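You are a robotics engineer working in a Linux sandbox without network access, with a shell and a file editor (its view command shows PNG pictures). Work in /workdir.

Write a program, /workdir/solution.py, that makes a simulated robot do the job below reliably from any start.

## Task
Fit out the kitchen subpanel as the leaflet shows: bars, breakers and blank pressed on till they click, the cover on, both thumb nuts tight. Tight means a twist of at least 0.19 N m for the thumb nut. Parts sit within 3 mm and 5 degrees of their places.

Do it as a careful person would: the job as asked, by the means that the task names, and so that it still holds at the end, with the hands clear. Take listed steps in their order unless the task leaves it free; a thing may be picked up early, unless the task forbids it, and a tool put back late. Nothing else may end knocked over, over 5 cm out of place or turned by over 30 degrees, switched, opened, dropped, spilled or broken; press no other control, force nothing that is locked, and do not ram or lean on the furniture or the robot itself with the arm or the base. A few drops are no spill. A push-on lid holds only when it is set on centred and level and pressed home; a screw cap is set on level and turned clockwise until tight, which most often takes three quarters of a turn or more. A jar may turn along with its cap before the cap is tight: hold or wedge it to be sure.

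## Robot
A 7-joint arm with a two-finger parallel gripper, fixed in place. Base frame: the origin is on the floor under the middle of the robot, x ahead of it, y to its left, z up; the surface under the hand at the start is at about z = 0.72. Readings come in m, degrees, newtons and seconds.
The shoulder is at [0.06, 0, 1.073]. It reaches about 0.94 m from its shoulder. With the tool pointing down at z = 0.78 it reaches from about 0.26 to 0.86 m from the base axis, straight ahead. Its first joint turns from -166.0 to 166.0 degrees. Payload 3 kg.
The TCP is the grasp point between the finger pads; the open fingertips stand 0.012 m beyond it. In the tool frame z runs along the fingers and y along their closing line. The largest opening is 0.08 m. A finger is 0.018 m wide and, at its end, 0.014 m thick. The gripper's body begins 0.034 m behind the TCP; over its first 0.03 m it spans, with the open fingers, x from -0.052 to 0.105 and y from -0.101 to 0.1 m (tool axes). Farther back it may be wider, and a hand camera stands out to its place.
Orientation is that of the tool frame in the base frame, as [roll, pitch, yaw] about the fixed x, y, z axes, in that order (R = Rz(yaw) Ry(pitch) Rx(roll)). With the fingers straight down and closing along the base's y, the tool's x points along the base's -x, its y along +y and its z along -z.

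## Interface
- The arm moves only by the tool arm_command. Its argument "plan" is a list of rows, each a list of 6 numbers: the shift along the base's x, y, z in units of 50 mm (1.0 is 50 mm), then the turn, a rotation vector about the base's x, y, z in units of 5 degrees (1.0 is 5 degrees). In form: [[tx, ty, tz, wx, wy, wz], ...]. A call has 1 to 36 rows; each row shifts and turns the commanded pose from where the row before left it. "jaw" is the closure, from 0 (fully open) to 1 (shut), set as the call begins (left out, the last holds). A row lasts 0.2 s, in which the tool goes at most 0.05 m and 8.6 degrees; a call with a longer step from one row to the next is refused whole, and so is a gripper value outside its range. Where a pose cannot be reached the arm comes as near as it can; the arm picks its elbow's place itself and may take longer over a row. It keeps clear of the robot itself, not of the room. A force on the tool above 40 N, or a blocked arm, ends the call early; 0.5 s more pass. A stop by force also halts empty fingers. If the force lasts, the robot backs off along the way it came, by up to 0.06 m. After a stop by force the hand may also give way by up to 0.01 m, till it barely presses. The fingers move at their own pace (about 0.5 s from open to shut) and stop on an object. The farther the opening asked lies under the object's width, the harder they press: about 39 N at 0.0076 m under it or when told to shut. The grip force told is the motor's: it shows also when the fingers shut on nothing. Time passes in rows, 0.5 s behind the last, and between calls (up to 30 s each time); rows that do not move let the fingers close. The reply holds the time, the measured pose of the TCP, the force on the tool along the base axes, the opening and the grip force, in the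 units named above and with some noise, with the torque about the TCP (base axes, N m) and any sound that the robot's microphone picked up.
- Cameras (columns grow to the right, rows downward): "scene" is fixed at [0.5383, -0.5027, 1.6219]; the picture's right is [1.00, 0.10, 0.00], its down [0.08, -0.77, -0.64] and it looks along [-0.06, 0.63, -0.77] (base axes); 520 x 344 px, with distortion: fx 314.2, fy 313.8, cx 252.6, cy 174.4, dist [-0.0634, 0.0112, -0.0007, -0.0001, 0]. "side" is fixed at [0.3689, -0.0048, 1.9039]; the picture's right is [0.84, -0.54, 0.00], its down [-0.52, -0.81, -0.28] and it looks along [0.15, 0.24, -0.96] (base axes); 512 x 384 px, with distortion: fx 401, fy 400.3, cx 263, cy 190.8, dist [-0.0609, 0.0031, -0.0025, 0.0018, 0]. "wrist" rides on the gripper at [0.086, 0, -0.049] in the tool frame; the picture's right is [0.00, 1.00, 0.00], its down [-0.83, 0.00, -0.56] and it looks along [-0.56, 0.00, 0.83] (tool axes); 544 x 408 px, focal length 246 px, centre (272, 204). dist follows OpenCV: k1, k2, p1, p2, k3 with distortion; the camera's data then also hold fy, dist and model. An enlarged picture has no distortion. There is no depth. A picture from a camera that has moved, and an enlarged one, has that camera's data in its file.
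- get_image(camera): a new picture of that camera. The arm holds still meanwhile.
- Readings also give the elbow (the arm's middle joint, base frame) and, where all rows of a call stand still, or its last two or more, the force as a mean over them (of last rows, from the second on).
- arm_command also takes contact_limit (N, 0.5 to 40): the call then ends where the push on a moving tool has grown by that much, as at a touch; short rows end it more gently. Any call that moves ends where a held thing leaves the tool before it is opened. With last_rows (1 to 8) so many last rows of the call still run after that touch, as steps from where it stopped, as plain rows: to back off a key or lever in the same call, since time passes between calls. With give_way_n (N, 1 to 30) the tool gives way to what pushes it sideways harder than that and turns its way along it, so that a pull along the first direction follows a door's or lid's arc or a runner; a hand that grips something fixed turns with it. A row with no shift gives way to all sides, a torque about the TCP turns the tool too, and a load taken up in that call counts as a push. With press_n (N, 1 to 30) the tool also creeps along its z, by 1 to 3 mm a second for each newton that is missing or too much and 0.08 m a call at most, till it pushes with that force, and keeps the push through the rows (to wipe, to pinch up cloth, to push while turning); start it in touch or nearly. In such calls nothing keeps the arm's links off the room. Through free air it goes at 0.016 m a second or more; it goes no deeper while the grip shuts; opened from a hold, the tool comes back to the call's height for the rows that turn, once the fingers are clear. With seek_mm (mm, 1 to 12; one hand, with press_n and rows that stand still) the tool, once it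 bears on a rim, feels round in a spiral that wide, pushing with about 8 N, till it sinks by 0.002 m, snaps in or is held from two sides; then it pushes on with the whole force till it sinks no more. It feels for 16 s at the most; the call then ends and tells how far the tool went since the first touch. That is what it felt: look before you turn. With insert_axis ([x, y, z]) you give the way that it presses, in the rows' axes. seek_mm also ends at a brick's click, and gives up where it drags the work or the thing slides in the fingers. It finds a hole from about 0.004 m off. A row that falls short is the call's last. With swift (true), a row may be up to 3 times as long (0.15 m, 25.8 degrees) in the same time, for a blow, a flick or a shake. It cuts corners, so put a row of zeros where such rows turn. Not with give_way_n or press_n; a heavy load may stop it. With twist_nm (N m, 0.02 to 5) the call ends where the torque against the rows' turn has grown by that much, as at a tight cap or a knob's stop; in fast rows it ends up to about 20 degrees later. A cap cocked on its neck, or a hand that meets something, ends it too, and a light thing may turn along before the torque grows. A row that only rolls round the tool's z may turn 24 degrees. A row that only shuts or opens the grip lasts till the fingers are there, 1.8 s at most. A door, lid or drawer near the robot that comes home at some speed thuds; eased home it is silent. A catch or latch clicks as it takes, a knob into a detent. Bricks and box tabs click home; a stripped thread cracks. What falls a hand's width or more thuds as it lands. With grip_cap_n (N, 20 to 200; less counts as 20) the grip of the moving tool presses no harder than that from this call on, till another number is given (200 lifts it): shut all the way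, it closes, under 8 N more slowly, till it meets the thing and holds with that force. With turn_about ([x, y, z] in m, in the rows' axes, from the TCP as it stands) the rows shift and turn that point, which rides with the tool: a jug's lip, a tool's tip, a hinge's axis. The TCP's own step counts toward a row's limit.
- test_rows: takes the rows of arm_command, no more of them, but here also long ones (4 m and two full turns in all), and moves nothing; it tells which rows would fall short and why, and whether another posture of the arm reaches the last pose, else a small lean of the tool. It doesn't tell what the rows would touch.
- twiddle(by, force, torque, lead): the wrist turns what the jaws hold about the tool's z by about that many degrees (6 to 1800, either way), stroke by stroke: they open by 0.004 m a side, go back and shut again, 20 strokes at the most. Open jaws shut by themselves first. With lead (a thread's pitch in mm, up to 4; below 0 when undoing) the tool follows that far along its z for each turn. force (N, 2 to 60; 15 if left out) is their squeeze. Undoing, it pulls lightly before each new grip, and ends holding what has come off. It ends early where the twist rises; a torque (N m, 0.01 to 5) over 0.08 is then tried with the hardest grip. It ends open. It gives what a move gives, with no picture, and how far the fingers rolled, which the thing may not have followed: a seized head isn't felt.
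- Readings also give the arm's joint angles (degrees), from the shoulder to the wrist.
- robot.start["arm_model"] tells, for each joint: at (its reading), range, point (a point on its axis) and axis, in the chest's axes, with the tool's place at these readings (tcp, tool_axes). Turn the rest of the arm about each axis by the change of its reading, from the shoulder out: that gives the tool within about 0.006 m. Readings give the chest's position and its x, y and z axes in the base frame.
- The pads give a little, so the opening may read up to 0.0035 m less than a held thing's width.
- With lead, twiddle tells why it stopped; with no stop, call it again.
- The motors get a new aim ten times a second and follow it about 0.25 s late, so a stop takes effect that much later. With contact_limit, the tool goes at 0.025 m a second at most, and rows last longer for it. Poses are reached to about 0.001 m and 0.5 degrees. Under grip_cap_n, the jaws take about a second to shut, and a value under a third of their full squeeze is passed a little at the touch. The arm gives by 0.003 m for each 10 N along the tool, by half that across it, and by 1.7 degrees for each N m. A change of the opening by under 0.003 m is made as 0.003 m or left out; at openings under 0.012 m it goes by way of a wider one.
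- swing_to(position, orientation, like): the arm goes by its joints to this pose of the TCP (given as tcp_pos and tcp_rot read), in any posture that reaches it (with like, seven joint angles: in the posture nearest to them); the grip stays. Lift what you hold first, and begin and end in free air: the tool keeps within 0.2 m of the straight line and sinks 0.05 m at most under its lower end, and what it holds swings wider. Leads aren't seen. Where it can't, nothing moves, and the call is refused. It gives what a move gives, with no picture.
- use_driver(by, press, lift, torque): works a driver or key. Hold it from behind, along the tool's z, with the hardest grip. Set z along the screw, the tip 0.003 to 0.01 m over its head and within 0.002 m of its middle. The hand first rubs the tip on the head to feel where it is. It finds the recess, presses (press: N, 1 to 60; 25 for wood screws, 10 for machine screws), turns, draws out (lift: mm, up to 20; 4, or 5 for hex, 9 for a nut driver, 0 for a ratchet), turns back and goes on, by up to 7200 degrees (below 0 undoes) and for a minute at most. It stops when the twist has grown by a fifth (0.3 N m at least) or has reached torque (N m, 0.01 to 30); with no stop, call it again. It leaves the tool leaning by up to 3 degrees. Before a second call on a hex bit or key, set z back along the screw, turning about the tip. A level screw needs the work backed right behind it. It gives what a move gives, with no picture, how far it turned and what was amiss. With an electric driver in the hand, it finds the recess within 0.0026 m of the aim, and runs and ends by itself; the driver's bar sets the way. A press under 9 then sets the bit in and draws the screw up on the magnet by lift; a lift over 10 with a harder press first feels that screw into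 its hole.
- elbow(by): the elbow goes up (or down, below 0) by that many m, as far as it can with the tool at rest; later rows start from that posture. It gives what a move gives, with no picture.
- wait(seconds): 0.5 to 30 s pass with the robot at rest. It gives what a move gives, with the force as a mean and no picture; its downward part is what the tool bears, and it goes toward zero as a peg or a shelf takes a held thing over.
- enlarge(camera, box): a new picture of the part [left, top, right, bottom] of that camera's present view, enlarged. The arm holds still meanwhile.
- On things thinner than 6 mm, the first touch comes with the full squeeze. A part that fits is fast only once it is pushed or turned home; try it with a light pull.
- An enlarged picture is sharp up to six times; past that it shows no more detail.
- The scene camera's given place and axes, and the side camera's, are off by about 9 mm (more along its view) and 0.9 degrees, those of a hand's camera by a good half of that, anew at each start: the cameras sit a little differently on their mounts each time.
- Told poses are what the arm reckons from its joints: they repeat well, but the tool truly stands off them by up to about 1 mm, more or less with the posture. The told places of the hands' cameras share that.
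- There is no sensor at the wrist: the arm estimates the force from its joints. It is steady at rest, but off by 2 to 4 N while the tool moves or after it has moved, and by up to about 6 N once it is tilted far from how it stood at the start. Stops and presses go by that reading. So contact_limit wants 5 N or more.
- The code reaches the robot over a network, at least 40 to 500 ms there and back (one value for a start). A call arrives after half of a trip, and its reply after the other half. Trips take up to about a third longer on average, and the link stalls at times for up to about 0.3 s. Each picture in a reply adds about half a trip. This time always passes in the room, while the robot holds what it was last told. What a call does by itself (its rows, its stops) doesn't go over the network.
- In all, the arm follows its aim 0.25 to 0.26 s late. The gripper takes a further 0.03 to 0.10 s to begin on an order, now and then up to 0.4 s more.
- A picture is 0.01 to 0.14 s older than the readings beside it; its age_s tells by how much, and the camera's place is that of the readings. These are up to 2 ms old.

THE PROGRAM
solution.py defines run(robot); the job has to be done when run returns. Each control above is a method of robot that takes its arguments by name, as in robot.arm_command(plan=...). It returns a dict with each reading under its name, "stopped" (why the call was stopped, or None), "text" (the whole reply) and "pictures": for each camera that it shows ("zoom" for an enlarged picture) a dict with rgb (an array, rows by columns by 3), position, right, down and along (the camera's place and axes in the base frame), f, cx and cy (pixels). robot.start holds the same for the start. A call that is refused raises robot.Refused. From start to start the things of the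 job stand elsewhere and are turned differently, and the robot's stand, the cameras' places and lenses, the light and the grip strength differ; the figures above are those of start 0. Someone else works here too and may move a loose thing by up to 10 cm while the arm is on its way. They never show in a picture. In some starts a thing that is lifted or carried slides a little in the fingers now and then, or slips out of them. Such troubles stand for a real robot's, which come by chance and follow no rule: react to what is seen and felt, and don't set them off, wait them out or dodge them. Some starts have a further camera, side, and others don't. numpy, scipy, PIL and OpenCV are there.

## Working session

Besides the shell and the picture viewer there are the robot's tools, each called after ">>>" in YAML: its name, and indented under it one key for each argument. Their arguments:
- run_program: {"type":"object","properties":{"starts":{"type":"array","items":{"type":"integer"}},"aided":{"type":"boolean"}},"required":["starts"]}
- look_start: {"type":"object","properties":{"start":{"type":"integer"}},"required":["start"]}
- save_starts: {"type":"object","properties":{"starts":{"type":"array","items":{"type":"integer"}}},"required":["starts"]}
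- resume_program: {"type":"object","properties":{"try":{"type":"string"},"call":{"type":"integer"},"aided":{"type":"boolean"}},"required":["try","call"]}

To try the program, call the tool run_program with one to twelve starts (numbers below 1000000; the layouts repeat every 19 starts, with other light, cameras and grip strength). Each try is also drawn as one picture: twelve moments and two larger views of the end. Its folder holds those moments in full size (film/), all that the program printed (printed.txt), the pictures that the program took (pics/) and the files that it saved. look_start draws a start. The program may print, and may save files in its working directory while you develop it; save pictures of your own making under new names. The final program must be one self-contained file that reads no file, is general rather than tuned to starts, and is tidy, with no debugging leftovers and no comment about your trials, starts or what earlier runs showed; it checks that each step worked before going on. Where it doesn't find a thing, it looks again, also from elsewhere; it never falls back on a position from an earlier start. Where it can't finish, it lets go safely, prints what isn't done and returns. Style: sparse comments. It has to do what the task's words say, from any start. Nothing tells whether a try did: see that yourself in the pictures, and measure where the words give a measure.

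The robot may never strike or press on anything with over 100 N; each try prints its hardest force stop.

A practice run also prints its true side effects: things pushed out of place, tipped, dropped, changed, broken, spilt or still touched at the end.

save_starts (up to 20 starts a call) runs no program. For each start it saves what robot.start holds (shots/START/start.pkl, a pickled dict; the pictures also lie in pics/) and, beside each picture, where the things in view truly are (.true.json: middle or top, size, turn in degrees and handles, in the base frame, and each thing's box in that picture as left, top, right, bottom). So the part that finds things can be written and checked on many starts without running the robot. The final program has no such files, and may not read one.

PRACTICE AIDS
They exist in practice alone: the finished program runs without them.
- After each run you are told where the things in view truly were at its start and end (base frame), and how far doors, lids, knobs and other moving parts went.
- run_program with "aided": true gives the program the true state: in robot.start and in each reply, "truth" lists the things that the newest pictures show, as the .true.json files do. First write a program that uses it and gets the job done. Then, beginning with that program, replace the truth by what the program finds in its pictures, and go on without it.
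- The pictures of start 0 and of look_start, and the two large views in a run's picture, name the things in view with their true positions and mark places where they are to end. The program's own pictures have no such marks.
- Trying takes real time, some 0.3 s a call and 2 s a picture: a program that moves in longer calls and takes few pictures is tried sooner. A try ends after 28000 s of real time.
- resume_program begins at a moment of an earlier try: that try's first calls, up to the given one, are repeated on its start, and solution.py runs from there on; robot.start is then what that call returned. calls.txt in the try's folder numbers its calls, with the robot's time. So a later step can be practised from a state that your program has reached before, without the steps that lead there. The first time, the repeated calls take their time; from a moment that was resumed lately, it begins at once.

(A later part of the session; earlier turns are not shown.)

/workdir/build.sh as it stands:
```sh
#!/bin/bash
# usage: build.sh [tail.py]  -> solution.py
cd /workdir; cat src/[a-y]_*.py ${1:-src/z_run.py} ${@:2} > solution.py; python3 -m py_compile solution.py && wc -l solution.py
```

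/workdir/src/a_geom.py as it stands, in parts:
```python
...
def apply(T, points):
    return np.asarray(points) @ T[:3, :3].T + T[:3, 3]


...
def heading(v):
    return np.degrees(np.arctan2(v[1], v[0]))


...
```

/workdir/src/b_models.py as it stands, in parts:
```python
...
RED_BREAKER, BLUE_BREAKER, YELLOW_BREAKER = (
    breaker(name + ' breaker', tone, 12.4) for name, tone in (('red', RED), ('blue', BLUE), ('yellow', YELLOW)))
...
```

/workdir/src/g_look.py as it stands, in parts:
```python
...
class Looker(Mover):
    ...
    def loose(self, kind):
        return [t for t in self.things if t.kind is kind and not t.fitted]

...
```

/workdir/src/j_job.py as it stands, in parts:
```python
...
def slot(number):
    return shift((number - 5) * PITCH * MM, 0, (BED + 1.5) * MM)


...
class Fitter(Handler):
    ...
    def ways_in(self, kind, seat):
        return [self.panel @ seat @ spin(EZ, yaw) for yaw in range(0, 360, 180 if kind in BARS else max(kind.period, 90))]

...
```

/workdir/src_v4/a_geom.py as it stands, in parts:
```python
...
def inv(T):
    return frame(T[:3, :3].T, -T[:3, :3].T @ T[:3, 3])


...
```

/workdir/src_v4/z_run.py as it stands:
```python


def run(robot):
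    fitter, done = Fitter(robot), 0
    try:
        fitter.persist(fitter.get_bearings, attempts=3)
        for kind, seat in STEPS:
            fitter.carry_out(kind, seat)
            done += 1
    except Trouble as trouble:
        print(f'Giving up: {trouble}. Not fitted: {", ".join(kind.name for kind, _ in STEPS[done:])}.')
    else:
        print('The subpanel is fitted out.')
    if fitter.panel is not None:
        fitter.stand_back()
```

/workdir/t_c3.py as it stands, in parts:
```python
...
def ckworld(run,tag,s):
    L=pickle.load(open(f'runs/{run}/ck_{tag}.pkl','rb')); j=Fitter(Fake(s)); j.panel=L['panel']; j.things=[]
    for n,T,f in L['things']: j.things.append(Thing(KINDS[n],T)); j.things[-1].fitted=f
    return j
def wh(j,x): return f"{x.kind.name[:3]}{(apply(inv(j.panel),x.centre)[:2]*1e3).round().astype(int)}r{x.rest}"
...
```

```bash
cd /workdir; cat src/g_look.py src/f_world.py
```

```text
# ---------------------------------------------------------------- looking

WIDE_SURVEY = 0.36, np.arange(-0.5, 0.52, 0.25), (-0.07, 0.18)
CLOSE_SURVEY = 0.25, np.arange(-0.5, 0.52, 0.16), (-0.15, 0.02, 0.18, 0.34)


class Looker(Mover):
    """Finds the panel and the parts."""

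    empty_panel = ()

    def view(self, around=None):
        view = self.arm.view(around)
        view.maps = tone_maps(view.rgb, self.wood)
        return view

    def sweep(self, height, tilt):
        """Pictures of all that lies before the robot, taken from well above it."""
        arm, views = self.arm, []
        bearings = [-75, -45, -15, 15, 45, 75, 100]
        for bearing in bearings[::-1] if self.linkage.bearing(arm.tool[:3, 3]) > 12 else bearings:
            T = spin(EZ, bearing) @ spin(EY, tilt) @ DOWN
            eye = self.linkage.shoulder + apply(spin(EZ, bearing), [0.42, 0, height])
            T[:3, 3] = eye - apply(T, arm.camera[:3, 3])
            arm.swing(T, self.linkage.solve(T)[0][0])
            views.append(arm.view())
        self.wood = bench_colour(np.vstack([v.rgb[::3, ::3].reshape(-1, 3) for v in views]), 60)
        for view in views:
            view.maps = tone_maps(view.rgb, self.wood)
        return views

    def panel_views(self):
        """Close views of the panel from several sides."""
        middle, front = apply(self.panel, [0, 0, 0.03]), heading(self.panel[:3, 1])
        ways = [(-120, 0, 0), (-85, 25, 0), (-45, -8, 12), (0, 32, 0), (0, -12, 0), (45, 5, -15), (85, 25, 0), (125, 0, 0)]
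        poses = [self.arm.gaze(middle, 0.25, front + yaw, tilt, roll) for yaw, tilt, roll in ways]
        views = []
        for T, reached in zip(poses, self.linkage.solve(poses)[1]):
            if reached:
                with contextlib.suppress(NoWay):
                    self.travel(T)
                    views.append(self.view(apply(self.panel, PANEL.shape.corners)))
        return views

    def measure_panel(self, views):
        """The row of slots repeats, so the fit is begun at several places along it."""
        guesses = [fit(views, PANEL.shape, self.panel @ shift(x=d * MM), slack(20, 5, 0.5, 5), (10, 6, 4, 3))[0]
                   for d in (0, -18, 18, -36, 36, -56, 56)]
        guesses.sort(key=lambda T: -likeness(views, PANEL, T, (), ground=T[2, 3])[0])
        told = [v.told for v in views]
        for guess in guesses:
            level = shift(*guess[:2, 3], self.ground) @ spin(EZ, heading(guess[:, 0]))
            T, agreement = calibrate(views, PANEL.shape, level)
            if agreement > 0.68:
                self.panel = T
                return True
            self.arm.mount[:] = np.eye(4)
            for view, U in zip(views, told):
                view.told = U
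        return False

    def find_panel(self):
        """Finds the panel and, by it, where the camera truly sits. Gives the views taken."""
        level = 0.72
        for height, tilt in ((0.15, 12), (0.10, 24), (0.20, 2)):
            far = self.sweep(height, tilt)
            for _, self.panel in seek(far, PANEL, [], level, 2):
                if apply(inv(self.panel), self.linkage.shoulder)[1] > 0:
                    self.panel = self.panel @ shift(y=0.04) @ spin(EZ, 180)
                self.things = [Thing(LEAFLET, find_leaflet(far, self.panel))]
                near = self.panel_views()
                if len(near) > 3 and self.measure_panel(near):
                    self.measure_wood(far)
                    self.empty_panel = near
                    self.things = [Thing(LEAFLET, find_leaflet(far, self.panel))]
                    return far
        self.panel = None
        raise Trouble('the panel is not to be found')

    def measure_wood(self, views):
        spots = [(x, y, 0) for x in np.arange(-0.6, 0.6, 0.02) for y in np.arange(-0.18, 0.2, 0.02) if abs(x) > 0.2]
        pixels = []
        for view in views:
            uv = view.project(apply(self.panel, spots))
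            column, row = uv[view.inside(uv, 2)].astype(int).T
            pixels.append(view.rgb[row, column])
        self.wood = bench_colour(np.vstack(pixels), 25)
        for view in views:
            view.maps = tone_maps(view.rgb, self.wood)

    def vantage(self, target, distance, thing=None, unlike=()):
        """A pose from which the camera sees target freely, from above if it can, or else from another side."""
        arm, obstacles, others = self.arm, self.obstacles(), self.bodies(thing)
        ways = list(itertools.product((1, 1.25, 1.6), range(0, 360, 30), (34, 22, 10, -2, -14)))
        poses = [arm.gaze(target, distance * k, yaw, tilt) for k, yaw, tilt in ways]
        postures, reached = self.linkage.solve(poses)
        costs = np.array([60 * k - 0.7 * tilt for k, _, tilt in ways]) + 0.07 * abs(postures - arm.q).sum(1)
        costs += self.linkage.strain(postures)
        eyes = np.array([apply(T, arm.camera[:3, 3]) for T in poses])
        for view in unlike:
            costs += 60 * (unit(eyes - target) @ unit(view.pose[:3, 3] - target) > 0.9)
        joints = self.linkage.forward(postures)[1]
        marks = target[None] if thing is None else apply(thing.pose, thing.kind.shape.spots[::5])
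        best, least = None, np.inf
        for i in np.argsort(costs):
            if reached[i] and costs[i] < least and self.leeway(obstacles, poses[i], joints[i], 0.03) >= 0.03:
                hidden = np.any([shape.hides(apply(inv(T), marks), apply(inv(T), eyes[i])) for shape, T in others], 0)
                if costs[i] + 80 * hidden.mean() < least:
                    best, least = poses[i], costs[i] + 80 * hidden.mean()
        if best is None:
            raise NoWay('there is no place to look from')
        return best

    def survey(self, distance, xs, ys):
        views = []
        for i, x in enumerate(xs):
            for y in ys[::-1] if i % 2 else ys:
                with contextlib.suppress(NoWay):
                    self.travel(self.vantage(apply(self.panel, [x, y, 0.01]), distance))
                    views.append(self.view())
        return views

    def on_bench(self, place):
        spot = apply(inv(self.panel), place)[:2]
        return (spot > BENCH[0] - 0.04).all() and (spot < BENCH[1] - [-0.03, 0.05]).all()

    def squared(self, kind, T):
        """A nut is taken as square to the panel, so that it can be gripped along the walls."""
        return T @ spin(EZ, heading((inv(T) @ self.panel)[:, 0])) if kind is NUT else T

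    def lacking(self):
        return [kind for kind, count in STOCK.items() if sum(t.kind is kind for t in self.things) < count]

    def on_cover(self, place):
        return any((abs(apply(inv(t.pose), place)) < COVER.shape.hi + 0.008)[:2].all() for t in self.things if t.kind is COVER)

    def take_stock(self, views, least):
        """Adds the parts that are still lacking, as far as the views show them on the bare bench."""
        for kind in self.lacking():
            wanted = STOCK[kind] - sum(t.kind is kind for t in self.things)
            false = np.reshape([place for sort, place in self.phantoms if sort is kind], (-1, 3))

            def allowed(place):
                return (self.on_bench(place) and not self.on_cover(place)
                        and (np.linalg.norm(false - place, axis=1) > 0.6 * kind.shape.radius).all())

            for _, T in seek(views, kind, self.bodies(), self.ground, wanted, allowed):
                near = showing(views, apply(T, kind.shape.centre), self.bodies(), 4) or views
                score, T = polish(near, kind, T, self.bodies(), self.ground)
                if score > least:
                    self.things.append(Thing(kind, self.squared(kind, T), kind in self.dropped))

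    def hunt(self, views, tries):
        """Follows up the tones of the lacking parts, wherever and however these may lie."""
        for kind in self.lacking():
            places = [p for p in tone_places(views, kind, self.bodies(), self.ground) if self.on_bench(p)][:tries]
            for place in [self.panel[:3, 3]] * (kind is NEUTRAL_BAR and kind in self.dropped) + places:
                thing = Thing(kind, shift(*place - hub(kind)), True)
                with contextlib.suppress(NoWay):
                    if kind in self.lacking() and self.examine(thing):
                        self.things.append(thing)

    def over_panel(self, place):
        return (abs(apply(inv(self.panel), place)) < PANEL.shape.hi)[:2].all()

    def changes_in_panel(self):
        """Takes the views of the empty panel again and marks what has changed."""
        views = []
        self.arm.jaws(OPEN)
        for earlier in self.empty_panel:
            with contextlib.suppress(NoWay):
                self.travel(earlier.tool)
                views.append(self.view(apply(self.panel, PANEL.shape.corners)))
                mark_changes(views[-1], earlier, self.ground + FLOOR * MM)
        return views

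    def examine(self, thing):
        """Close looks from several sides at a part that may lie anyhow. Tells whether it is there."""
        kind, others, views = thing.kind, self.bodies(thing), []
        place = apply(thing.pose, hub(kind))
        if kind is NEUTRAL_BAR and self.over_panel(place):
            kind, views = CHANGED_BAR, self.changes_in_panel()
            places = [p for p in tone_places(views, kind, others, self.ground) if self.over_panel(p)]
        else:
            around = place + box(1, 1, 0.5).corners / MM * (kind.shape.radius + 0.025)
            for _ in range(3):
                self.travel(self.vantage(place, 0.34 if kind is COVER else 0.19, thing, views))
                views.append(self.view(around))
            places = [p for p in tone_places(views, kind, others, self.ground)
                      if np.linalg.norm(p - place) < kind.shape.radius + 0.02]
        stray = Stray(views, kind, others, self.ground)
        for place in places[:2]:
            score, T = stray.best(place)
            if score > (0.6 if kind.tone in (DARK, GREY) else 0.45):
                U = nearest_rest(kind, T, self.ground)
                usual = (apart(T, U)[1] < 4 and abs(kind.lowest(T) - self.ground) < 3 * MM
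                         or stray.rate(U, slack(10, 1, 0.1, 10))[0] > score - 0.03 and apart(T, U)[0] < 4 * MM)
                thing.astray = not usual or (kind is not COVER and self.on_cover(apply(T, kind.shape.centre)))
                if thing.astray:
                    T = self.squared(kind, T) if abs(T[2, 2]) > 0.9 else T @ spin(EZ, heading(T[2]) * (kind is NUT))
                    thing.pose = raised(T, max(0.0, self.ground - kind.lowest(T)))
                else:
                    thing.pose = self.squared(kind, U)
                thing.confirmed = True
                return True
        return False

    def share_shown(self, view, thing):
        """How much of a thing the view should show."""
        spots = apply(thing.pose, thing.kind.shape.spots)
        return (view.inside(view.project(spots), 5) & ~view.blocked(spots, self.bodies(thing))).mean()

    def recheck(self, view, *known):
        """Forgets the loose things that are not where the view should show them, and looks for them in it."""
        gone = []
        for thing in self.things:
            if (thing.kind in STOCK and not (thing.fitted or thing.astray) and thing is not self.held and thing not in known
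                    and self.share_shown(view, thing) > (0.5 if thing.kind is COVER else 0.85)):
                score, T = settle([view], thing.kind, thing.pose, self.bodies(thing), self.ground, (3, 1.5, 1))
                if score < 0.42:
                    gone.append(thing)
                elif score > 0.7 and np.linalg.norm(thing.centre - view.pose[:3, 3]) < 0.3:
                    thing.pose = T
        for thing in gone:
            self.forget(thing)
        if gone:
            self.take_stock([view], 0.6)

    def forget(self, thing):
        self.things.remove(thing)
        self.missed_at.append(thing.centre)

    def search(self, kind):
        """Looks for a part of this kind, and for any that has just gone missing: nearby, then all over the bench."""
        lost = bool(self.missed_at)
        while self.lacking() and self.missed_at:
            place, views = self.missed_at.pop(), []
            for distance in (0.3, 0.25):
                with contextlib.suppress(NoWay):
                    if self.lacking():
                        self.travel(self.vantage(place * [1, 1, 0] + (self.ground + 0.01) * EZ, distance, unlike=views))
                        views.append(self.view())
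                        self.recheck(views[-1])
                        self.take_stock(views, 0.58)
            self.hunt(views, 1)
        self.missed_at = []
        for survey, least, tries in ((WIDE_SURVEY, 0.6, 2), (CLOSE_SURVEY, 0.52, 5)):
            if not self.loose(kind) or (lost and self.lacking()):
                views = self.survey(*survey)
                self.take_stock(views, least)
                self.hunt(views, tries)
        if not all([self.inspect(t) for t in self.things[:] if t.astray and not t.confirmed]):
            self.search(kind)
        if not self.loose(kind):
            self.phantoms = []
            raise Trouble(f'the {kind.name} is not to be found')

    def loose(self, kind):
        return [t for t in self.things if t.kind is kind and not t.fitted]

    def inspect(self, thing):
        """A close look at a thing. Tells whether it is there; if not, it is forgotten."""
        if self.examine(thing) if thing.astray else self.measure(thing):
            return True
        self.forget(thing)
        self.phantoms.append((thing.kind, thing.centre))
        return False

    def measure(self, thing):
        """Finds just where a part lies on the bench, and checks on its neighbours."""
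        kind, close = thing.kind, []
        for least in (0.72, 0.62, 0.56):
            self.travel(self.vantage(thing.centre, 0.3 if kind is COVER else 0.2, thing, close))
            wide = self.view()
            self.recheck(wide, thing)
            others = self.bodies(thing)
            score, T = polish([wide], kind, thing.pose, others, self.ground)
            if score < 0.7:
                for _, U in seek([wide], kind, others, self.ground, 1, lambda p: np.linalg.norm(p - thing.centre) < 0.3):
                    score, T = max((score, T), polish([wide], kind, U, others, self.ground), key=lambda f: f[0])
            if score > 0.5 and np.linalg.norm(apply(T, kind.shape.centre) - thing.centre) > 0.03:
                thing.pose, close = T, []
                continue
            around = apply(T, kind.shape.centre) + box(1, 1, 0.4).corners / MM * (kind.shape.radius + 0.012)
            close.append(wide if kind is COVER else self.view(around))
            score, T = polish(close, kind, T, others, self.ground)
            if score > 0.55:
                thing.pose = self.squared(kind, T)
            if score > least:
                thing.confirmed = True
                return True
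        return False


# ---------------------------------------------------------------- what stands on the bench

CLEAR = 22 * MM


class Thing:
    """A part is astray while it is not known to lie on the bench in one of its usual ways."""

    def __init__(self, kind, pose, astray=False):
        self.kind, self.pose, self.astray = kind, pose, astray
        self.fitted = self.confirmed = False

    @property
    def centre(self):
        return apply(self.pose, self.kind.shape.centre)

    @property
    def rest(self):
        return int(np.argmax([R[2, :3] @ self.pose[2, :3] for R in self.kind.rests]))


class Obstacles:
    """Tells how much room the hand, a held part and the arm have."""

    def __init__(self, bodies, panel):
        self.points = np.vstack([apply(T, shape.cloud) for shape, T in bodies])
        self.tree, self.to_bench = cKDTree(self.points), inv(panel)

    def room(self, shape, T, most):
        near = self.points[self.tree.query_ball_point(apply(T, shape.centre), shape.radius + most)]
        return shape.distance(apply(inv(T), near), most)

    def overhead(self, shape, T):
        """Height over the bench, or distance from the wall if that is less."""
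        corners = apply(self.to_bench @ T, shape.corners)
        return min(corners[:, 2].min(), BENCH[1, 1] - corners[:, 1].max())

    def hand_room(self, tool, gap, most):
        """The fingers may come close to the bench."""
        rooms = [self.room(shape, T, most) for shape, T in fingers(tool, gap) + [(PALM, tool)]]
        low = min(self.overhead(shape, T) for shape, T in fingers(tool, gap))
        return min(rooms + [self.overhead(PALM, tool), most if low > MM else low - MM])

    def arm_room(self, joints):
        """For the joint places of one posture."""
        balls = np.vstack([np.linspace(joints[3], joints[4], 7), (joints[4] + joints[6]) / 2])
        local = apply(self.to_bench, balls)
        nearest = self.tree.query(balls, distance_upper_bound=0.2)[0]
        return np.min([nearest, local[:, 2], BENCH[1, 1] - local[:, 1]]) - 0.075


class Mover:
    """Knows where things are and takes the arm between them."""

    def __init__(self, robot):
        self.arm = Arm(robot)
        self.linkage = self.arm.linkage
        self.panel, self.things = None, []
        self.held, self.in_hand, self.width = None, None, 0.0
        self.wood, self.missed_at, self.phantoms, self.bad_spots, self.dropped = None, [], [], [], set()
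        self.let_downs = collections.Counter()

    @property
    def ground(self):
        return self.panel[2, 3]

    def bodies(self, *without):
        rest = [t for t in self.things if t is not self.held and t not in without]
        return [(PANEL.bulk, self.panel)] + [(t.kind.bulk, t.pose) for t in rest]

    def obstacles(self, *without):
        return Obstacles(self.bodies(*without) + [(STAND, UPRIGHT)], self.panel)

    def leeway(self, obstacles, tool, joints, most):
        """How much room the hand, what it holds and the arm have, up to most."""
        rooms = [obstacles.hand_room(tool, self.arm.gap, most), obstacles.arm_room(joints)]
        if self.held:
            shape, T = self.held.kind.bulk, tool @ self.in_hand
            rooms += [obstacles.room(shape, T, most), obstacles.overhead(shape, T)]
        return min(rooms)

    def is_free(self, obstacles, first, last, margin):
        """Whether the joints can turn evenly from one posture to another."""
        path = np.linspace(first, last, int(abs(last - first).max() / 3) + 2)
        tools, joints, _ = self.linkage.forward(path)
        return all(self.leeway(obstacles, T, j, margin) >= margin for T, j in zip(tools, joints))

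    def ladder(self, obstacles, T, start=None):
        """The poses above T that the hand can rise to in a straight line, as (pose, posture, room)."""
        out, best = unit((T[:3, 3] - self.linkage.shoulder) * [1, 1, 0]), []
        lifts = np.arange(0, max(self.ground + 0.3 - T[2, 3], 0.05), 0.025)
        for slope in (0, 0.25, -0.25, 0.5, -0.5):
            poses = [shift(*(lift * (EZ + slope * out))) @ T for lift in lifts]
            postures, reached = self.linkage.solve(poses, start)
            reached[0] |= start is not None
            rungs = []
            for pose, posture, joints, fine in zip(poses, postures, self.linkage.forward(postures)[1], reached):
                room = self.leeway(obstacles, pose, joints, CLEAR)
                if not fine or (rungs and room < min(rungs[0][2] - 2 * MM, CLEAR / 2)):
                    break
                rungs.append((pose, posture, room))
            best = max(best, rungs, key=lambda way: len(way) - 1.5 * (way is rungs and slope != 0))
            if len(best) >= min(len(lifts), 6):
                break
        return best

    def overhead(self, posture):
        """A posture high over the bench, turned like the given one."""
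        tool = self.linkage.forward(posture)[0][0]
        return np.array([self.linkage.bearing(tool[:3, 3]), -12, 0, 126, 0, 66, posture[6]])

    def detours(self, first, last):
        """Lists of postures by which to go over the things between two postures."""
        over = [self.overhead(first), self.overhead(last)]
        yield from ([np.mean(over + [first, last], 0)], [np.mean(over, 0)], over)
        for shoulder, elbow in ((-10, -12), (-4, -20), (-14, 0)):
            lift = np.array([0, shoulder, 0, elbow, 0, 0, 0])
            yield from ([first + lift, np.mean(over, 0)], [np.mean(over, 0), last + lift], [first + lift, *over, last + lift])

    def route(self, goal):
        """Where to rise to, the postures to pass through, and where to come down from."""
        obstacles = self.obstacles()
        ladders = self.ladder(obstacles, self.arm.aim, self.arm.q), self.ladder(obstacles, goal)
        if not all(ladders):
            raise NoWay('the place is out of reach')
        for margin in (CLEAR, CLEAR / 2, CLEAR / 5):
            ups, downs = ([rung for rung in rungs if rung[2] >= margin] for rungs in ladders)
            if not (ups and downs):
                continue
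            heights = self.ground + np.array([0, 0.1, 0.13, 0.16, 0.19, 0.23, 0.28])
            pairs = [[min(rungs, key=lambda rung: abs(rung[0][2, 3] - z)) for rungs in (ups, downs)] for z in heights]
            tried = []
            for up, down in pairs:
                if (id(up), id(down)) not in tried and self.is_free(obstacles, up[1], down[1], margin):
                    return up[0], [down[1]], down[0]
                tried.append((id(up), id(down)))
            for up, down in (pairs[3], pairs[-1]):
                for via in self.detours(up[1], down[1]):
                    path = [up[1]] + via + [down[1]]
                    if all(self.is_free(obstacles, a, b, margin) for a, b in zip(path, path[1:])):
                        return up[0], path[1:], down[0]
        raise NoWay('there is no free way')

    def travel(self, goal):
        """Up, across and down to goal, no higher than is needed."""
        arm = self.arm
        start, postures, end = self.route(goal)
        stopped = apart(start, arm.aim)[0] > MM and arm.follow([start])
        for posture, T in zip(postures, list(self.linkage.forward(postures)[0][:-1]) + [end]):
            stopped = stopped or arm.swing(T, posture)
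        stopped = stopped or (apart(end, goal)[0] > 0.1 * MM and arm.follow([goal]))
        if stopped or apart(arm.tool, goal)[0] > 5 * MM:
            raise Trouble(f'the arm did not arrive ({stopped})')
```

```bash
cd /workdir; cat src/d_stray.py src/e_arm.py
```

```text
# ---------------------------------------------------------------- finding parts that have fallen anyhow

CUBE = np.array(list(itertools.product((0, -1, 1), repeat=3)))


def accounted(view, points, others, tone):
    """Where the view would show the tone anyway, because the first known surface on the ray has it."""
    eye = view.pose[:3, 3]
    rays, ranges = unit(points - eye), np.full((2, len(points)), np.inf)
    for shape, T in others:
        near = np.flatnonzero(np.linalg.norm(np.cross(rays, apply(T, shape.centre) - eye), axis=1) < shape.radius + 2 * MM)
        for solid in shape.solids if len(near) else ():
            alike = int(solid.may_show(tone))
            found = solid.range_along(apply(inv(T), eye), rays[near] @ T[:3, :3], 1.5 * MM * alike)
            ranges[alike, near] = np.minimum(ranges[alike, near], found)
    return ranges[1] < ranges[0]


def tone_places(views, kind, others, ground):
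    """Points in space at which the views agree on the kind's tone and no known thing accounts for it, best first."""
    heights, rays = ground + np.arange(0.002, 0.13, 0.002), []
    for view in views:
        eye = view.pose[:3, 3]
        places = np.reshape([place for _, _, place in sorted(anchors(view, kind, [], ground), key=lambda a: -a[0])], (-1, 3))
        for place in places[~accounted(view, places, others, kind.tone)][:10]:
            rays.append(eye + np.outer((heights - eye[2]) / (place[2] - eye[2]), place - eye))
    if not rays:
        return []
    points = np.vstack(rays)
    total, count = np.zeros((2, len(points)))
    for view in views:
        index = np.flatnonzero(view.inside(view.project(points), 3))
        index = index[~view.blocked(points[index], others)]
        index = index[~accounted(view, points[index], others, kind.tone)]
        total[index] += look_up(view, points[index, None] + CUBE * kind.blur / 2, kind.tone)[0].mean(1)
        count[index] += 1
    scores, places = (total / (count + 1)).reshape(len(rays), -1), []
    for i in np.argsort(-scores.max(1)):
        if scores[i].max() > 0.2:
            place = np.average(rays[i], 0, scores[i] ** 8)
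            if all(np.linalg.norm(place - p) > max(0.025, kind.shape.radius / 2) for p in places):
                places.append(place)
    return places


def mark_changes(view, earlier, level):
    """Gives a view the tone of what is colourless and differs from an earlier view from the same place."""
    pixels = np.mgrid[:view.size[0], :view.size[1]].T
    uv = earlier.project(view.on_plane(pixels.reshape(-1, 2), level)).reshape(pixels.shape)
    now, before = view.smooth.astype(np.float32), sample(earlier.smooth, uv)
    change = np.linalg.norm(now - before * np.median(now / before), axis=2) / 2048
    change = cv2.GaussianBlur(change.clip(0, 2.5), (0, 0), 1.0) * earlier.inside(uv, 2)
    view.maps = np.dstack([view.maps, (ramp(change, 0.6, 1.4) * view.maps[..., DULL]).astype(np.uint8)])


def tones_fit(views, kind, T, others, offsets=np.zeros((1, 3))):
    """Like likeness, on any background: the kind's tone should end where the part's patch of it does."""
    patch = kind.shape.toned(kind.tone)
    corners, spill = apply(T, patch.solids[1].corners if kind is COVER else patch.corners), []
    for view in views:
        ray = unit(corners.mean(0) - view.pose[:3, 3])
        across = unit(np.cross(ray, view.pose[:3, 0]))
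        out = circle(0, 0, 0, 1, 16) @ np.array([across, np.cross(ray, across), ray])
        outer = corners[(corners @ out.T).argmax(0)]
        ring = np.vstack([outer, (outer + np.roll(outer, 1, 0)) / 2]) + np.vstack([out, out]) * 2 * MM
        value, inside = look_up(view, ring + offsets[:, None], kind.tone)
        spill.append((value * inside).mean(1))
    return likeness(views, kind, T, others, offsets) - 0.6 * np.mean(spill, 0)


def attitudes(kind):
    step = 8 if kind is COVER else 22.5
    for tilt in np.arange(0, 25 if kind is COVER else 181, step):
        rolls = np.linspace(0, 360, 4 * max(1, round(90 * np.sin(np.radians(tilt)) / step)), endpoint=False)
        rolls = rolls[rolls < (180 if kind in BARS + (BLANK,) else 360)] if 0 < tilt < 180 and kind is not NUT else [0]
        for roll, yaw in itertools.product(rolls, np.arange(0, 360, step)):
            yield spin(EZ, yaw) @ spin(EY, tilt) @ spin(EZ, roll)


def lookalikes(kind, T):
    """Other poses in which the patch of the kind's tone would look much the same."""
    if kind in BARS:
        return [T @ shift(x=d * MM) for d in (-22, -11, 11, 22)]
    if kind is COVER:
        return [T @ shift(y=0.176) @ spin(EZ, 180)]
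    patch = kind.shape.toned(kind.tone)
    middle = shift(*patch.solids[0].corners.mean(0) if kind is NUT else patch.centre)
    turns = [spin(EZ, yaw) @ spin(EX, a) for yaw in range(0, min(kind.period, 360), 90 if kind is DOUBLE else 180) for a in (0, 180)]
    return [T @ middle @ turn @ inv(middle) for turn in turns[1:]]


class Stray:
    """Works out the pose of a part that may lie in any attitude, on anything, from close views."""

    def __init__(self, views, kind, others, ground):
        self.views, self.kind, self.others, self.ground = views, kind, others, ground
        self.points = np.vstack([apply(T, shape.cloud) for shape, T in others])

    def sunk(self, T):
        """How deep the part would be in the bench or in something else."""
        kind = self.kind
        return max(0.0, self.ground - kind.lowest(T), -kind.bulk.distance(apply(inv(T), self.points), 0.0))

    def nudged(self, T, angle):
        middle, angle = shift(*apply(T, hub(self.kind))), angle * (0.3 if self.kind is COVER else 1)
        return [middle @ spin(axis, a) @ inv(middle) @ T for axis in (EX, EY, EZ) for a in (angle, -angle)]

    def climb(self, T):
        """Turns and shifts the part by ever smaller steps while the tones fit better."""
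        for size in (12, 12, 8, 8, 5, 3):
            turned, offsets = [T] + self.nudged(T, size), CUBE * size * MM / 2
            scores = np.array([tones_fit(self.views, self.kind, U, self.others, offsets) for U in turned])
            scores -= [10 * (self.ground - self.kind.lowest(U) - offsets[:, 2]).clip(0) for U in turned]
            i, k = np.unravel_index(scores.argmax(), scores.shape)
            T = shift(*offsets[k]) @ turned[i]
        return T

    def rate(self, T, loose=slack(6, 6, 10, 10)):
        """Fits the edges; gives how well the part then fits, and its pose."""
        views, kind = self.views, self.kind
        T, agreement = fit_part(views, kind, T, loose, (6, 4, 2.5, 1.5, 1, 0.6), self.others)
        score = 0.4 * tones_fit(views, kind, T, self.others)[0] + 0.6 * agreement - 25 * max(0.0, self.sunk(T) - 2.5 * MM)
        return score + (0.1 * (toggle_shows(views, kind, T) - 1) if kind in BREAKERS else 0), T

    def best(self, place):
        kind, trials, chosen, offsets = self.kind, [], [], CUBE * 6 * MM
        for R in attitudes(kind):
            T = shift(*place) @ R @ shift(*-hub(kind))
            if self.sunk(T) < 0.018:
                scores = tones_fit(self.views, kind, T, self.others, offsets)
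                T = shift(*offsets[scores.argmax()]) @ T
                level = max(R[2, :3] @ rest[2, :3] for rest in kind.rests + kind.odd_rests) > 0.98
                trials.append((scores.max() + 0.1 * level - 10 * self.sunk(T), T))
        twins = [spin(EZ, yaw) for yaw in range(0, 360, 180 if kind in BARS else kind.period)]
        for score, T in sorted(trials, key=lambda trial: -trial[0])[:200]:
            if score > 0.2 and len(chosen) < 10 and all(apart(T @ twin, U)[1] > 35 for U in chosen for twin in twins):
                chosen.append(T)
        found = sorted((self.rate(self.climb(T)) for T in chosen), key=lambda f: -f[0])
        found += [self.rate(U) for _, T in found[:3] for U in lookalikes(kind, T)]
        for angle in (20, 12, 20, 8):
            score, T = max(found, key=lambda f: f[0], default=(0, None))
            if 0.1 < score < 0.8:
                guesses = self.nudged(T, angle) + [T @ spin(EZ, 180)] + [shift(*d * angle * MM / 3) @ T for d in CUBE[[1, 2, 3, 6, 9, 18]]]
                found += [self.rate(U) for U in guesses]
        return max(found, key=lambda f: f[0], default=(0, None))


def nearest_rest(kind, T, ground):
    """The pose nearest to T in which a part lies on the bench in one of its usual ways."""
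    ways = [(U, rest) for U in (T, T @ spin(EZ, 180))[:1 + (kind in BARS)] for rest in kind.rests]
    T, rest = max(ways, key=lambda way: way[0][2, :3] @ way[1][2, :3])
    turn = T[:3, :3] @ rest[:3, :3].T
    yaw = heading([turn[0, 0] + turn[1, 1], turn[1, 0] - turn[0, 1]])
    return shift(*apply(T, kind.shape.centre)[:2], ground) @ spin(EZ, yaw) @ centred(kind, rest)


# ---------------------------------------------------------------- the arm

OPEN, SHUT = 0.08, 0.0


class Trouble(Exception):
    """A step that did not work out."""


class NoWay(Trouble):
    """A move that was not begun."""


class Linkage:
    """The arm's joints. Postures are sought with the elbow on top."""

    def __init__(self, reading):
        model = reading['arm_model']
        chest = frame(np.array(reading['chest axes']).T, reading['chest position'])
        self.at, self.points = np.array(model['at']), apply(chest, model['point'])
        self.axes = unit(np.array(model['axis']) @ chest[:3, :3].T)
        self.tool = chest @ frame(Rotation.from_matrix(np.array(model['tool_axes']).T).as_matrix(), model['tcp'])
        self.shoulder = self.points[0]
        self.limits = np.array(model['range']) + [1.5, -1.5]
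        self.easy = self.limits + np.array([[7], [7], [110], [2], [60], [2.5], [4]]) * [1, -1]
        self.easy[3, 0] = 36

    def forward(self, q):
        """Tool poses, joint places and joint axes for rows of joint angles."""
        q = np.atleast_2d(q)
        T, points, axes = np.tile(np.eye(4), (len(q), 1, 1)), [], []
        for point, axis, angle in zip(self.points, self.axes, np.radians(q - self.at).T):
            points.append(T[:, :3, :3] @ point + T[:, :3, 3])
            axes.append(T[:, :3, :3] @ axis)
            K = np.cross(np.eye(3), axis)
            step = np.tile(np.eye(4), (len(q), 1, 1))
            step[:, :3, :3] += np.sin(angle)[:, None, None] * K + (1 - np.cos(angle))[:, None, None] * (K @ K)
            step[:, :3, 3] = point - step[:, :3, :3] @ point
            T = T @ step
        return T @ self.tool, np.stack(points, 1), np.stack(axes, 1)

    def solve(self, poses, start=None):
        """Joint angles for tool poses, and which they reach: well within the joints' ranges, or else from start on."""
        poses = np.reshape(poses, (-1, 4, 4))
        q = np.tile([0.0, 20, 0, 110, 0, 55, 0] if start is None else start, (len(poses), 1))
        limits = self.easy if start is None else self.limits
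        if start is None:
            q[:, 0] = heading((poses[:, :3, 3] - 0.2 * poses[:, :3, 2] - self.shoulder).T)
            q[:, 6] = wrap(q[:, 0] - heading(poses[:, :3, 1].T) + 135) - 45
        for _ in range(25):
            tool, points, axes = self.forward(q)
            turn = Rotation.from_matrix(poses[:, :3, :3] @ tool[:, :3, :3].transpose(0, 2, 1)).as_rotvec()
            error = np.c_[poses[:, :3, 3] - tool[:, :3, 3], 0.3 * turn]
            J = np.concatenate([np.cross(axes, tool[:, None, :3, 3] - points), 0.3 * axes], 2)
            J[:, 2] *= 0.5
            step = J @ np.linalg.solve(J.transpose(0, 2, 1) @ J + 2e-4 * np.eye(6), error[..., None])
            step[:, 2] *= 0.5
            q = (q + np.degrees(step[..., 0]).clip(-12, 12)).clip(*limits.T)
        return q, np.linalg.norm(error, axis=1) < 0.5 * MM

    def strain(self, postures):
        """How far (degrees) postures come within 20 degrees of the ends of the joints' ranges."""
        return (20 - np.minimum(postures - self.limits[:, 0], self.limits[:, 1] - postures)).clip(0).sum(-1)

    def bearing(self, point):
        return heading(point - self.shoulder)


class Arm:
    """The robot's controls, in terms of tool poses."""

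    def __init__(self, robot):
        self.robot, self.linkage, self.mount = robot, Linkage(robot.start), np.eye(4)
        self.snaps = self.pops = 0
        self.note(robot.start)
        self.aim = self.tool
        picture = robot.start['pictures']['wrist']
        self.camera = inv(self.tool) @ View(picture, self.tool, self.gap, self.mount).told
        self.frame_size = np.array(picture['rgb'].shape[1::-1])
        self.focal = picture['f']

    def note(self, reply):
        self.reply = reply
        self.tool = frame(Rotation.from_euler('xyz', reply['tcp_rot'], degrees=True).as_matrix(), reply['tcp_pos'])
        self.q, self.gap = np.array(reply['joint angles']), reply['finger_gap']
        self.force = np.array(reply.get('mean force', reply['wrist_force']))
        heard = ''.join(line for line in reply['text'].splitlines() if line.startswith('heard'))
        self.snaps, self.pops = self.snaps + heard.count('snap'), self.pops + heard.count('pop')
        if reply['stopped']:
            self.aim = self.tool
        return reply['stopped']

    def command(self, rows, **options):
        try:
            return self.note(self.robot.arm_command(plan=rows, **options))
        except self.robot.Refused as refusal:
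            self.aim = self.tool
            raise Trouble(f'a move was refused ({refusal})')

    def follow(self, poses, stride=0.035, roll=7.0, rest=0, gap=None, **options):
        """Sets the jaws to gap and goes through the poses in straight lines. Gives the reason if it is stopped."""
        rows = []
        if gap is not None:
            rows, options['jaw'] = [[0.0] * 6] * 3, float(np.clip(1 - gap / OPEN, 0, 1))
        for T in poses:
            move = T[:3, 3] - self.aim[:3, 3]
            swing = Rotation.from_matrix(T[:3, :3] @ self.aim[:3, :3].T).as_rotvec(degrees=True)
            only_rolls = np.linalg.norm(move) < 1e-6 and np.linalg.norm(np.cross(swing, T[:3, 2])) < 1e-3
            count = int(max(np.linalg.norm(move) / stride, np.linalg.norm(swing) / (roll if only_rolls else 7))) + 1
            rows += [np.r_[move / 0.05 / count, swing / 5 / count].tolist()] * count
            self.aim = T
        rows += [[0.0] * 6] * rest
        for i in range(0, len(rows), 36):
            if self.command(rows[i:i + 36], **options):
                break
        return self.reply['stopped']

    def feel(self, goal, limit, near):
        """Goes to goal unless it touches. The force is an estimate, so a touch that is not near goal is tried again."""
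        for extra in (0, 5):
            if not self.follow([goal], contact_limit=limit + extra) or apart(self.tool, goal)[0] < near:
                break
        return self.reply['stopped']

    def swing(self, goal, posture):
        """Goes to a pose with all joints turning evenly, in stages."""
        stages = int((abs(posture - self.q) / [45, 45, 45, 60, 90, 90, 170]).max()) + 1
        path = np.linspace(self.q, posture, stages + 1)[1:]
        for q, T in zip(path, list(self.linkage.forward(path)[0][:-1]) + [goal]):
            angles = Rotation.from_matrix(T[:3, :3]).as_euler('xyz', degrees=True)
            try:
                reply = self.robot.swing_to(position=T[:3, 3].tolist(), orientation=angles.tolist(), like=q.tolist())
                self.aim = T
                self.note(reply)
            except self.robot.Refused:
                self.follow(self.linkage.forward(np.linspace(self.q, q, 12)[1:])[0])
            if self.reply['stopped']:
                break
        return self.reply['stopped']

    def press(self, force, **options):
        """Pushes straight down. The arm gives under the push, so its aim then lies below it."""
        if not self.command([[0.0] * 6] * 6, press_n=force, insert_axis=[0, 0, -1], **options):
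            self.aim = raised(self.tool, -max(0.0, self.force[2]) * 0.3 * MM)

    def jaws(self, gap):
        self.follow([], gap=gap)

    def gaze(self, target, distance, yaw, tilt=0.0, roll=0.0):
        """The tool pose from which the camera looks at target."""
        T = spin(EZ, yaw) @ spin(EY, tilt) @ spin(EX, roll) @ DOWN
        return shift(*(target - apply(T @ self.camera, [0, 0, distance]))) @ T

    def view(self, around=None):
        """A picture; enlarged to just hold the points around, if these are given."""
        zoom = 1.0
        if around is not None:
            local = apply(inv(self.tool @ self.camera @ self.mount), around)
            uv = (self.focal * local[:, :2] / local[:, 2:].clip(0.01) + self.frame_size / 2).clip(0, self.frame_size)
            zoom = min(4.0, (self.frame_size / (np.ptp(uv, axis=0) + 1)).min())
        if zoom < 1.2:
            picture = self.robot.get_image(camera='wrist')['pictures']['wrist']
        else:
            half = self.frame_size / zoom / 2
            middle = ((uv.min(0) + uv.max(0)) / 2).clip(half, self.frame_size - half)
            corners = np.r_[middle - half, middle + half].round().astype(int).tolist()
            picture = self.robot.enlarge(camera='wrist', box=corners)['pictures']['zoom']
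        view = View(picture, self.tool, self.gap, self.mount)
        view.tool = self.tool = view.told @ inv(self.camera)
        return view
```

```bash
cd /workdir; cat x_lib.py x_trace.py x_all.py x_drop.py t_c3.py
```

```text
import pickle,time
np.set_printoptions(suppress=True,linewidth=160,precision=4)
def tw(T): return (untwist(T)*[1e3,1e3,1e3,57.3,57.3,57.3]).round(1)
def dump(name,views,**k):
    pickle.dump(dict(views=[dict(rgb=v.rgb.astype(np.uint8),f=v.f,middle=v.middle,told=v.told,tool=v.tool,gap=v.gap) for v in views],**k),open(name+'.pkl','wb'))
KINDS={k.name:k for k in list(STOCK)+[LEAFLET]}
def restore(j,s):
    L=pickle.load(open(f'/workdir/lay/{s}.pkl','rb')); j.panel=L['panel']; j.arm.mount[:]=L['mount']; j.wood=L['wood']
    j.things=[Thing(KINDS[n],T) for n,T in L['things']]
def pick(j,name,i=0): return [t for t in j.things if t.kind.name.startswith(name)][i]
def note(*a):
    with open('trace.txt','a') as o: print(*a,file=o)
def trace(cls,name,fmt):
    f=getattr(cls,name)
    def g(self,*a,**k):
        try: r=f(self,*a,**k)
        except Trouble as e:
            note(f'  {name}: TROUBLE {e} n{getattr(self,"arm",self).robot.n}'); raise
        o=fmt(self,r,*a)
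        if o: note(f'  {name}',o,f'n{getattr(self,"arm",self).robot.n}')
        return r
    setattr(cls,name,g)
def where(j,t): return f"{t.kind.name[:3]} {(apply(inv(j.panel),t.centre)[:2]*1e3).round()} rest{t.rest}"
class Counting:
    def __init__(s,r,n=0): s._r=r; s.n=n; s.start=r.start; s.Refused=r.Refused
    def __getattr__(s,k):
        f=getattr(s._r,k)
        def g(**a):
            s.n+=1; r=f(**a)
            with open('log.txt','a') as o: o.write(repr((s.n,k,{x:(len(y) if x=='plan' else np.round(y,3).tolist() if isinstance(y,list) else y) for x,y in a.items()},{x:r.get(x) for x in ('t','tcp_pos','tcp_rot','joint angles','wrist_force','wrist_torque','finger_gap','stopped')},[l for l in r.get('text','').split('\n') if l.startswith('heard') or 'short' in l]))+'\n')
            return r
        return g
def save(j,tag):
    r=j.arm.robot
    pickle.dump(dict(n=r.n,start=r.start,aim=j.arm.aim,panel=j.panel,mount=j.arm.mount,wood=j.wood,things=[(t.kind.name,t.pose,t.fitted) for t in j.things],
        held=j.things.index(j.held) if j.held else None,in_hand=j.in_hand,width=getattr(j,'width',0),local=getattr(j,'local',None)),open(f'ck_{tag}.pkl','wb')); note('checkpoint',tag,r.n)
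def resume(robot,path):
    L=pickle.load(open('/workdir/runs/'+path+'.pkl','rb')); r=Counting(robot,L['n']); r.start=L['start']; j=Fitter(r)
    j.arm.command([[0.0]*6]); j.arm.aim=L['aim']; j.panel=L['panel']; j.arm.mount[:]=L['mount']; j.wood=L['wood']; j.things=[]
    for n,T,f in L['things']: j.things.append(Thing(KINDS[n],T)); j.things[-1].fitted=f
    j.held=None if L['held'] is None else j.things[L['held']]; j.in_hand=L['in_hand']; j.width=L['width']; j.local=L['local']; j.current=None; j.agreement=0
    return j
def extra(a): return [l[:110] for l in a.reply['text'].split('\n') if not l.startswith(('mean','t:','tcp_','wrist_','finger_','grip_','joint','elbow','chest'))]
trace(Looker,'inspect',lambda j,r,t:f'{r} {where(j,t)}')
trace(Looker,'forget',lambda j,r,t:f'{where(j,t)}')
trace(Handler,'take',lambda j,r,t,g:f'tilt {np.degrees(np.arccos(-j.arm.tool[2,2])):.0f} w {g.width*1e3:.1f} gap {j.arm.gap*1e3:.1f} grip {j.arm.reply["grip_force"]} F {j.arm.force[2]}')
trace(Handler,'set_down',lambda j,r,s:f'tilt {np.degrees(np.arccos(-j.arm.tool[2,2])):.0f} ag {getattr(j,"agreement",0):.2f} inhand {tw(j.in_hand@j.grip.pose)}')
trace(Handler,'roll',lambda j,r,t,g:'done')
trace(Fitter,'sight',lambda j,r,s:f'hand {j.agreement:.2f} {tw(j.in_hand@j.grip.pose)} panel {j.panel_agreement:.2f} {tw(inv(j.panel)@j.local)[[0,1,5]]}')
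trace(Fitter,'lower_to',lambda j,r,seat,*a:f'touch {j.height_over(seat)*1e3:.1f}')
trace(Arm,'press',lambda a,r,n:f'{n} z {a.tool[2,3]*1e3:.1f} F {a.force[2]} snaps {a.snaps} pops {a.pops}')
trace(Fitter,'nut_height',lambda j,r,h:f'{r*1e3:.1f}')
trace(Fitter,'stroke',lambda j,r,*a:f'{(r[0]*100).round().astype(int)} {(r[1]*1e4-240).round().astype(int)}')
trace(Mover,'route',lambda j,r,g:len(r[1])>1 and f'via {len(r[1])}')

import traceback
_persist=Fitter.persist
def persist(j,action,*a,**k):
    def act(*b):
        try: return action(*b)
        except Trouble as e: note('  !!',e,f'n{j.arm.robot.n}'); raise
        except Exception: note('EXC',traceback.format_exc()); raise
    return _persist(j,act,*a,**k)
Fitter.persist=persist

_run=run
_gb=Fitter.get_bearings
def gb(j):
    _gb(j); note('stock',[where(j,t) for t in j.things],'lacking',[k.name for k in j.lacking()]); save(j,'0'); j.count=0
Fitter.get_bearings=gb
_co=Fitter.carry_out
def co(j,kind,seat):
    note(kind.name); _co(j,kind,seat); j.count+=1; save(j,str(j.count))
Fitter.carry_out=co
def run(robot):
    import resource
    _run(Counting(robot)); note('cpu',round(time.process_time()),'MB',resource.getrusage(0).ru_maxrss//1024)

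import traceback
def overlay(views,kind,T,name):
    ims=[]
    for v in views:
        im=v.rgb[:,:,::-1].copy()
        if T is not None:
            e=Edges(v,kind.shape,T,[])
            for p in v.project(apply(T,kind.shape.points[e.index])): cv2.circle(im,tuple((p*8).astype(int)),6,(255,255,0),-1,cv2.LINE_AA,3)
        ims.append(cv2.resize(im,(400,300),interpolation=cv2.INTER_AREA))
    cv2.imwrite(name,np.hstack(ims))
_ex=Looker.examine
def ex(j,t):
    got=[]; v0=j.view
    j.view=lambda *a:(got.append(v0(*a)),got[-1])[1]
    place=apply(t.pose,hub(t.kind)); others=[(x.kind.name,x.pose,x.fitted) for x in j.things if x is not t]; t0=time.process_time()
    try: r=_ex(j,t)
    finally: del j.view
    n=j.arm.robot.n
    pickle.dump(dict(kind=t.kind.name,place=place,things=others,panel=j.panel,mount=j.arm.mount,wood=j.wood,calls=n,pose=t.pose if r else None),open(f'ex_{n}.pkl','wb'))
    overlay(got,t.kind,t.pose if r else None,f'ex_{n}.png')
    note(f'  examine {r} {where(j,t)} z {(t.centre[2]-j.ground)*1e3:.0f} up {t.pose[2,:3].round(2)} astray {t.astray} cpu {time.process_time()-t0:.0f} n{n}')
    return r
Looker.examine=ex
trace(Handler,'shove',lambda j,r,t,g:f'{g.push}')
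trace(Handler,'way_back',lambda j,r,t,g:f'rank {r[1].rank} cost {r[1].cost:.0f} w {r[1].width*1e3:.0f}' if r else 'NONE')
trace(Looker,'survey',lambda j,r,*a:f'{len(r)} views')
def drop(j,place,height,pitch,roll=0,turn=0):
    a=j.arm; t=j.held; ob=j.obstacles()
    for yaw in np.arange(0,360,20)+turn:
        T=spin(EZ,yaw)@DOWN@spin(EY,pitch)@spin(EX,roll)
        T[:3,3]+=place*[1,1,0]+(j.ground+height)*EZ-apply(T@j.in_hand,t.kind.shape.centre)
        q,ok=j.linkage.solve(T)
        if ok[0] and j.leeway(ob,T,j.linkage.forward(q)[1][0],.012)>=.012:
            try: j.travel(T); break
            except NoWay: pass
    else: note('no drop pose'); a.follow([raised(a.aim,.02)])
    a.jaws(min(.08,j.width+.02)); a.follow([raised(a.aim,.03)],rest=3); a.jaws(0); j.recover()
def spot(j,how,rng):
    cov=pick(j,'cover')
    if how=='panel': return apply(j.panel,[rng.uniform(-.12,.12),rng.uniform(-.085,.085),0])
    if how=='cover': return apply(cov.pose,[rng.uniform(-.13,.13),rng.uniform(-.09,.09),0])
    if how=='part':
        o=[t for t in j.things if t.kind in BREAKERS and not t.fitted and t is not j.held]; return o[rng.integers(len(o))].centre+rng.normal(0,.012,3)
    if how=='wall': return apply(j.panel,[rng.choice([-.185,.185]),rng.uniform(-.08,.08),0])
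    ob=j.obstacles(); grid=apply(j.panel,[(x,y,0) for x in np.arange(-.5,.5,.03) for y in np.arange(-.08,.3,.03)])
    sp=cKDTree(ob.points[:,:2]).query(grid[:,:2])[0]-abs(np.linalg.norm((grid-j.linkage.shoulder)[:,:2],axis=1)-.55)*.6
    return grid[sp.argmax()]
def experiments(j,todo,seed=0):
    rng=np.random.default_rng(seed)
    for item in todo:
        if item is None: continue
        name,how,height,pitch,roll=item
        kind=KINDS[name]; seat=[s for k,s in STEPS if k is kind][0]; seats=j.ways_in(kind,seat)
        try:
            if j.held and j.held.kind is not kind: j.persist(j.recover)
            if not j.held: j.persist(j.fetch,kind,seats)
            note('DROP',name,how,height,pitch,roll,f'n{j.arm.robot.n}')
            try: drop(j,spot(j,how,rng),height,pitch,roll,rng.uniform(0,360))
            except Trouble as e: note('slip before drop',e); j.recover()
            def again():
                j.search(kind)
                j.current=[t for t in j.things if t.kind is kind][-1]
                j.fetch(kind,seats)
            j.persist(again,attempts=4); save(j,f'd{j.arm.robot.n}')
        except Trouble as e:
            note('FAILED',e); j.recover(); j.things=[t for t in j.things if not (t.astray and t.kind is kind)]; todo[:]=[x if x and x[0]!=name else None for x in todo]
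        except Exception:
            note(traceback.format_exc()); return
    j.persist(j.recover)
exec(open('/workdir/t_ex.py').read().split("if __name__")[0])
def ckworld(run,tag,s):
    L=pickle.load(open(f'runs/{run}/ck_{tag}.pkl','rb')); j=Fitter(Fake(s)); j.panel=L['panel']; j.things=[]
    for n,T,f in L['things']: j.things.append(Thing(KINDS[n],T)); j.things[-1].fitted=f
    return j
def wh(j,x): return f"{x.kind.name[:3]}{(apply(inv(j.panel),x.centre)[:2]*1e3).round().astype(int)}r{x.rest}"
if __name__=='__main__':
    j=ckworld('032_start13',6,13); t=j.loose(YELLOW_BREAKER)[0]; ob=j.obstacles(t)
    print([wh(j,x) for x in j.things if not x.fitted], heading((inv(j.panel)@t.pose)[:,1]), np.linalg.norm(t.centre[:2]))
    for nm,G in (('grips',grips_at(t.kind,t.rest)),('awk',awkward_grips_at(t.kind,t.rest)),('any',suiting(any_grips(t.kind),raised(t.pose,-j.ground),.65))):
        print(nm,len(G),'reach',j.linkage.solve([t.pose@g.pose for g in G])[1].sum(),'usable',len(j.usable(t.pose,G,ob,50)),len(j.usable(t.pose,G,ob,50,MM)),'bare',len(j.usable(t.pose,G,j.obstacles(*j.things),50)))
    for x in j.things:
        if x.kind in STOCK and not x.fitted and x is not t and np.linalg.norm(x.centre-t.centre)<.2:
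            o=j.obstacles(x); print(wh(j,x),[len(j.usable(x.pose,G,o,50)) for G in (grips_at(x.kind,x.rest),awkward_grips_at(x.kind,x.rest))],'frees',[len(j.usable(t.pose,G,j.obstacles(t,x),50)) for G in (grips_at(t.kind,t.rest),awkward_grips_at(t.kind,t.rest))])
```

```bash
cd /workdir; ./build.sh; head -20 t_ex.py; cat > t_c4.py <<'E'
exec(open('/workdir/t_c3.py').read().split("if __name__=='__main__':\n    j=ck")[0])
import time
j=ckworld('032_start13',6,13); t=j.loose(YELLOW_BREAKER)[0]
seats=j.ways_in(YELLOW_BREAKER,slot(7))
print(wh(j,t), heading((inv(j.panel)@t.pose)[:,1]))
for way in (j.next_move,j.awkward_move,j.way_to_clear,j.way_to_push):
    t0=time.time(); m=way(t,seats); print(way.__name__, m and (wh(j,m[0]), m[1].rank, m[1].cost, m[1].width, m[1].push, None if m[2] is None else (apply(inv(j.panel),m[2][:3,3])*1e3).round()), round(time.time()-t0,1))
E
python3 t_c4.py
```

```text
2320 solution.py
exec(open('/workdir/replay.py').read())
import sys
KINDS={k.name:k for k in list(STOCK)+[LEAFLET]}
def case(run,n):
    D=pickle.load(open(f'runs/{run}/ex_{n}.pkl','rb')); off=min(rl.log(run))-1
    L=rl.log(run); P=pics(run); ks=[m for m in sorted(L) if L[m][1] in('get_image','enlarge')]; P=P[len(P)-len(ks):] if len(P)>=len(ks) else P
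    V=[]
    for m in [m for m in ks if m<=n][-3:]:
        r=[L[x][3] for x in sorted(L) if x<m and L[x][3]['t'] is not None][-1]
        v=View(picture(P[ks.index(m)]),frame(Rotation.from_euler('xyz',r['tcp_rot'],degrees=True).as_matrix(),r['tcp_pos']),r['finger_gap'],D['mount']); v.maps=tone_maps(v.rgb,D['wood']); V.append(v)
    others=[(PANEL.bulk,D['panel'])]+[(KINDS[k].bulk,T) for k,T,f in D['things']]
    return V,KINDS[D['kind']],D['place'],others,D['panel']
if __name__=='__main__':
  ims=[]
  for arg in sys.argv[1:]:
    run,ns=arg.split(':')
    for n in ns.split(','):
        V,kind,place,others,P=case(run,int(n)); g=P[2,3]; t=time.time()
        places=[p for p in tone_places(V,kind,others,g) if np.linalg.norm(p-place)<kind.shape.radius+.02]; T=None
        for p in places[:1]:
yel[-106 -159]r2 -7.101532920468196
next_move None 0.2
awkward_move ('yel[-106 -159]r2', np.int64(2), np.float64(150.61215806931713), np.float64(0.044), None, array([-376.,   44.,   12.])) 4.7
way_to_clear None 0.4
way_to_push None 0.1
```

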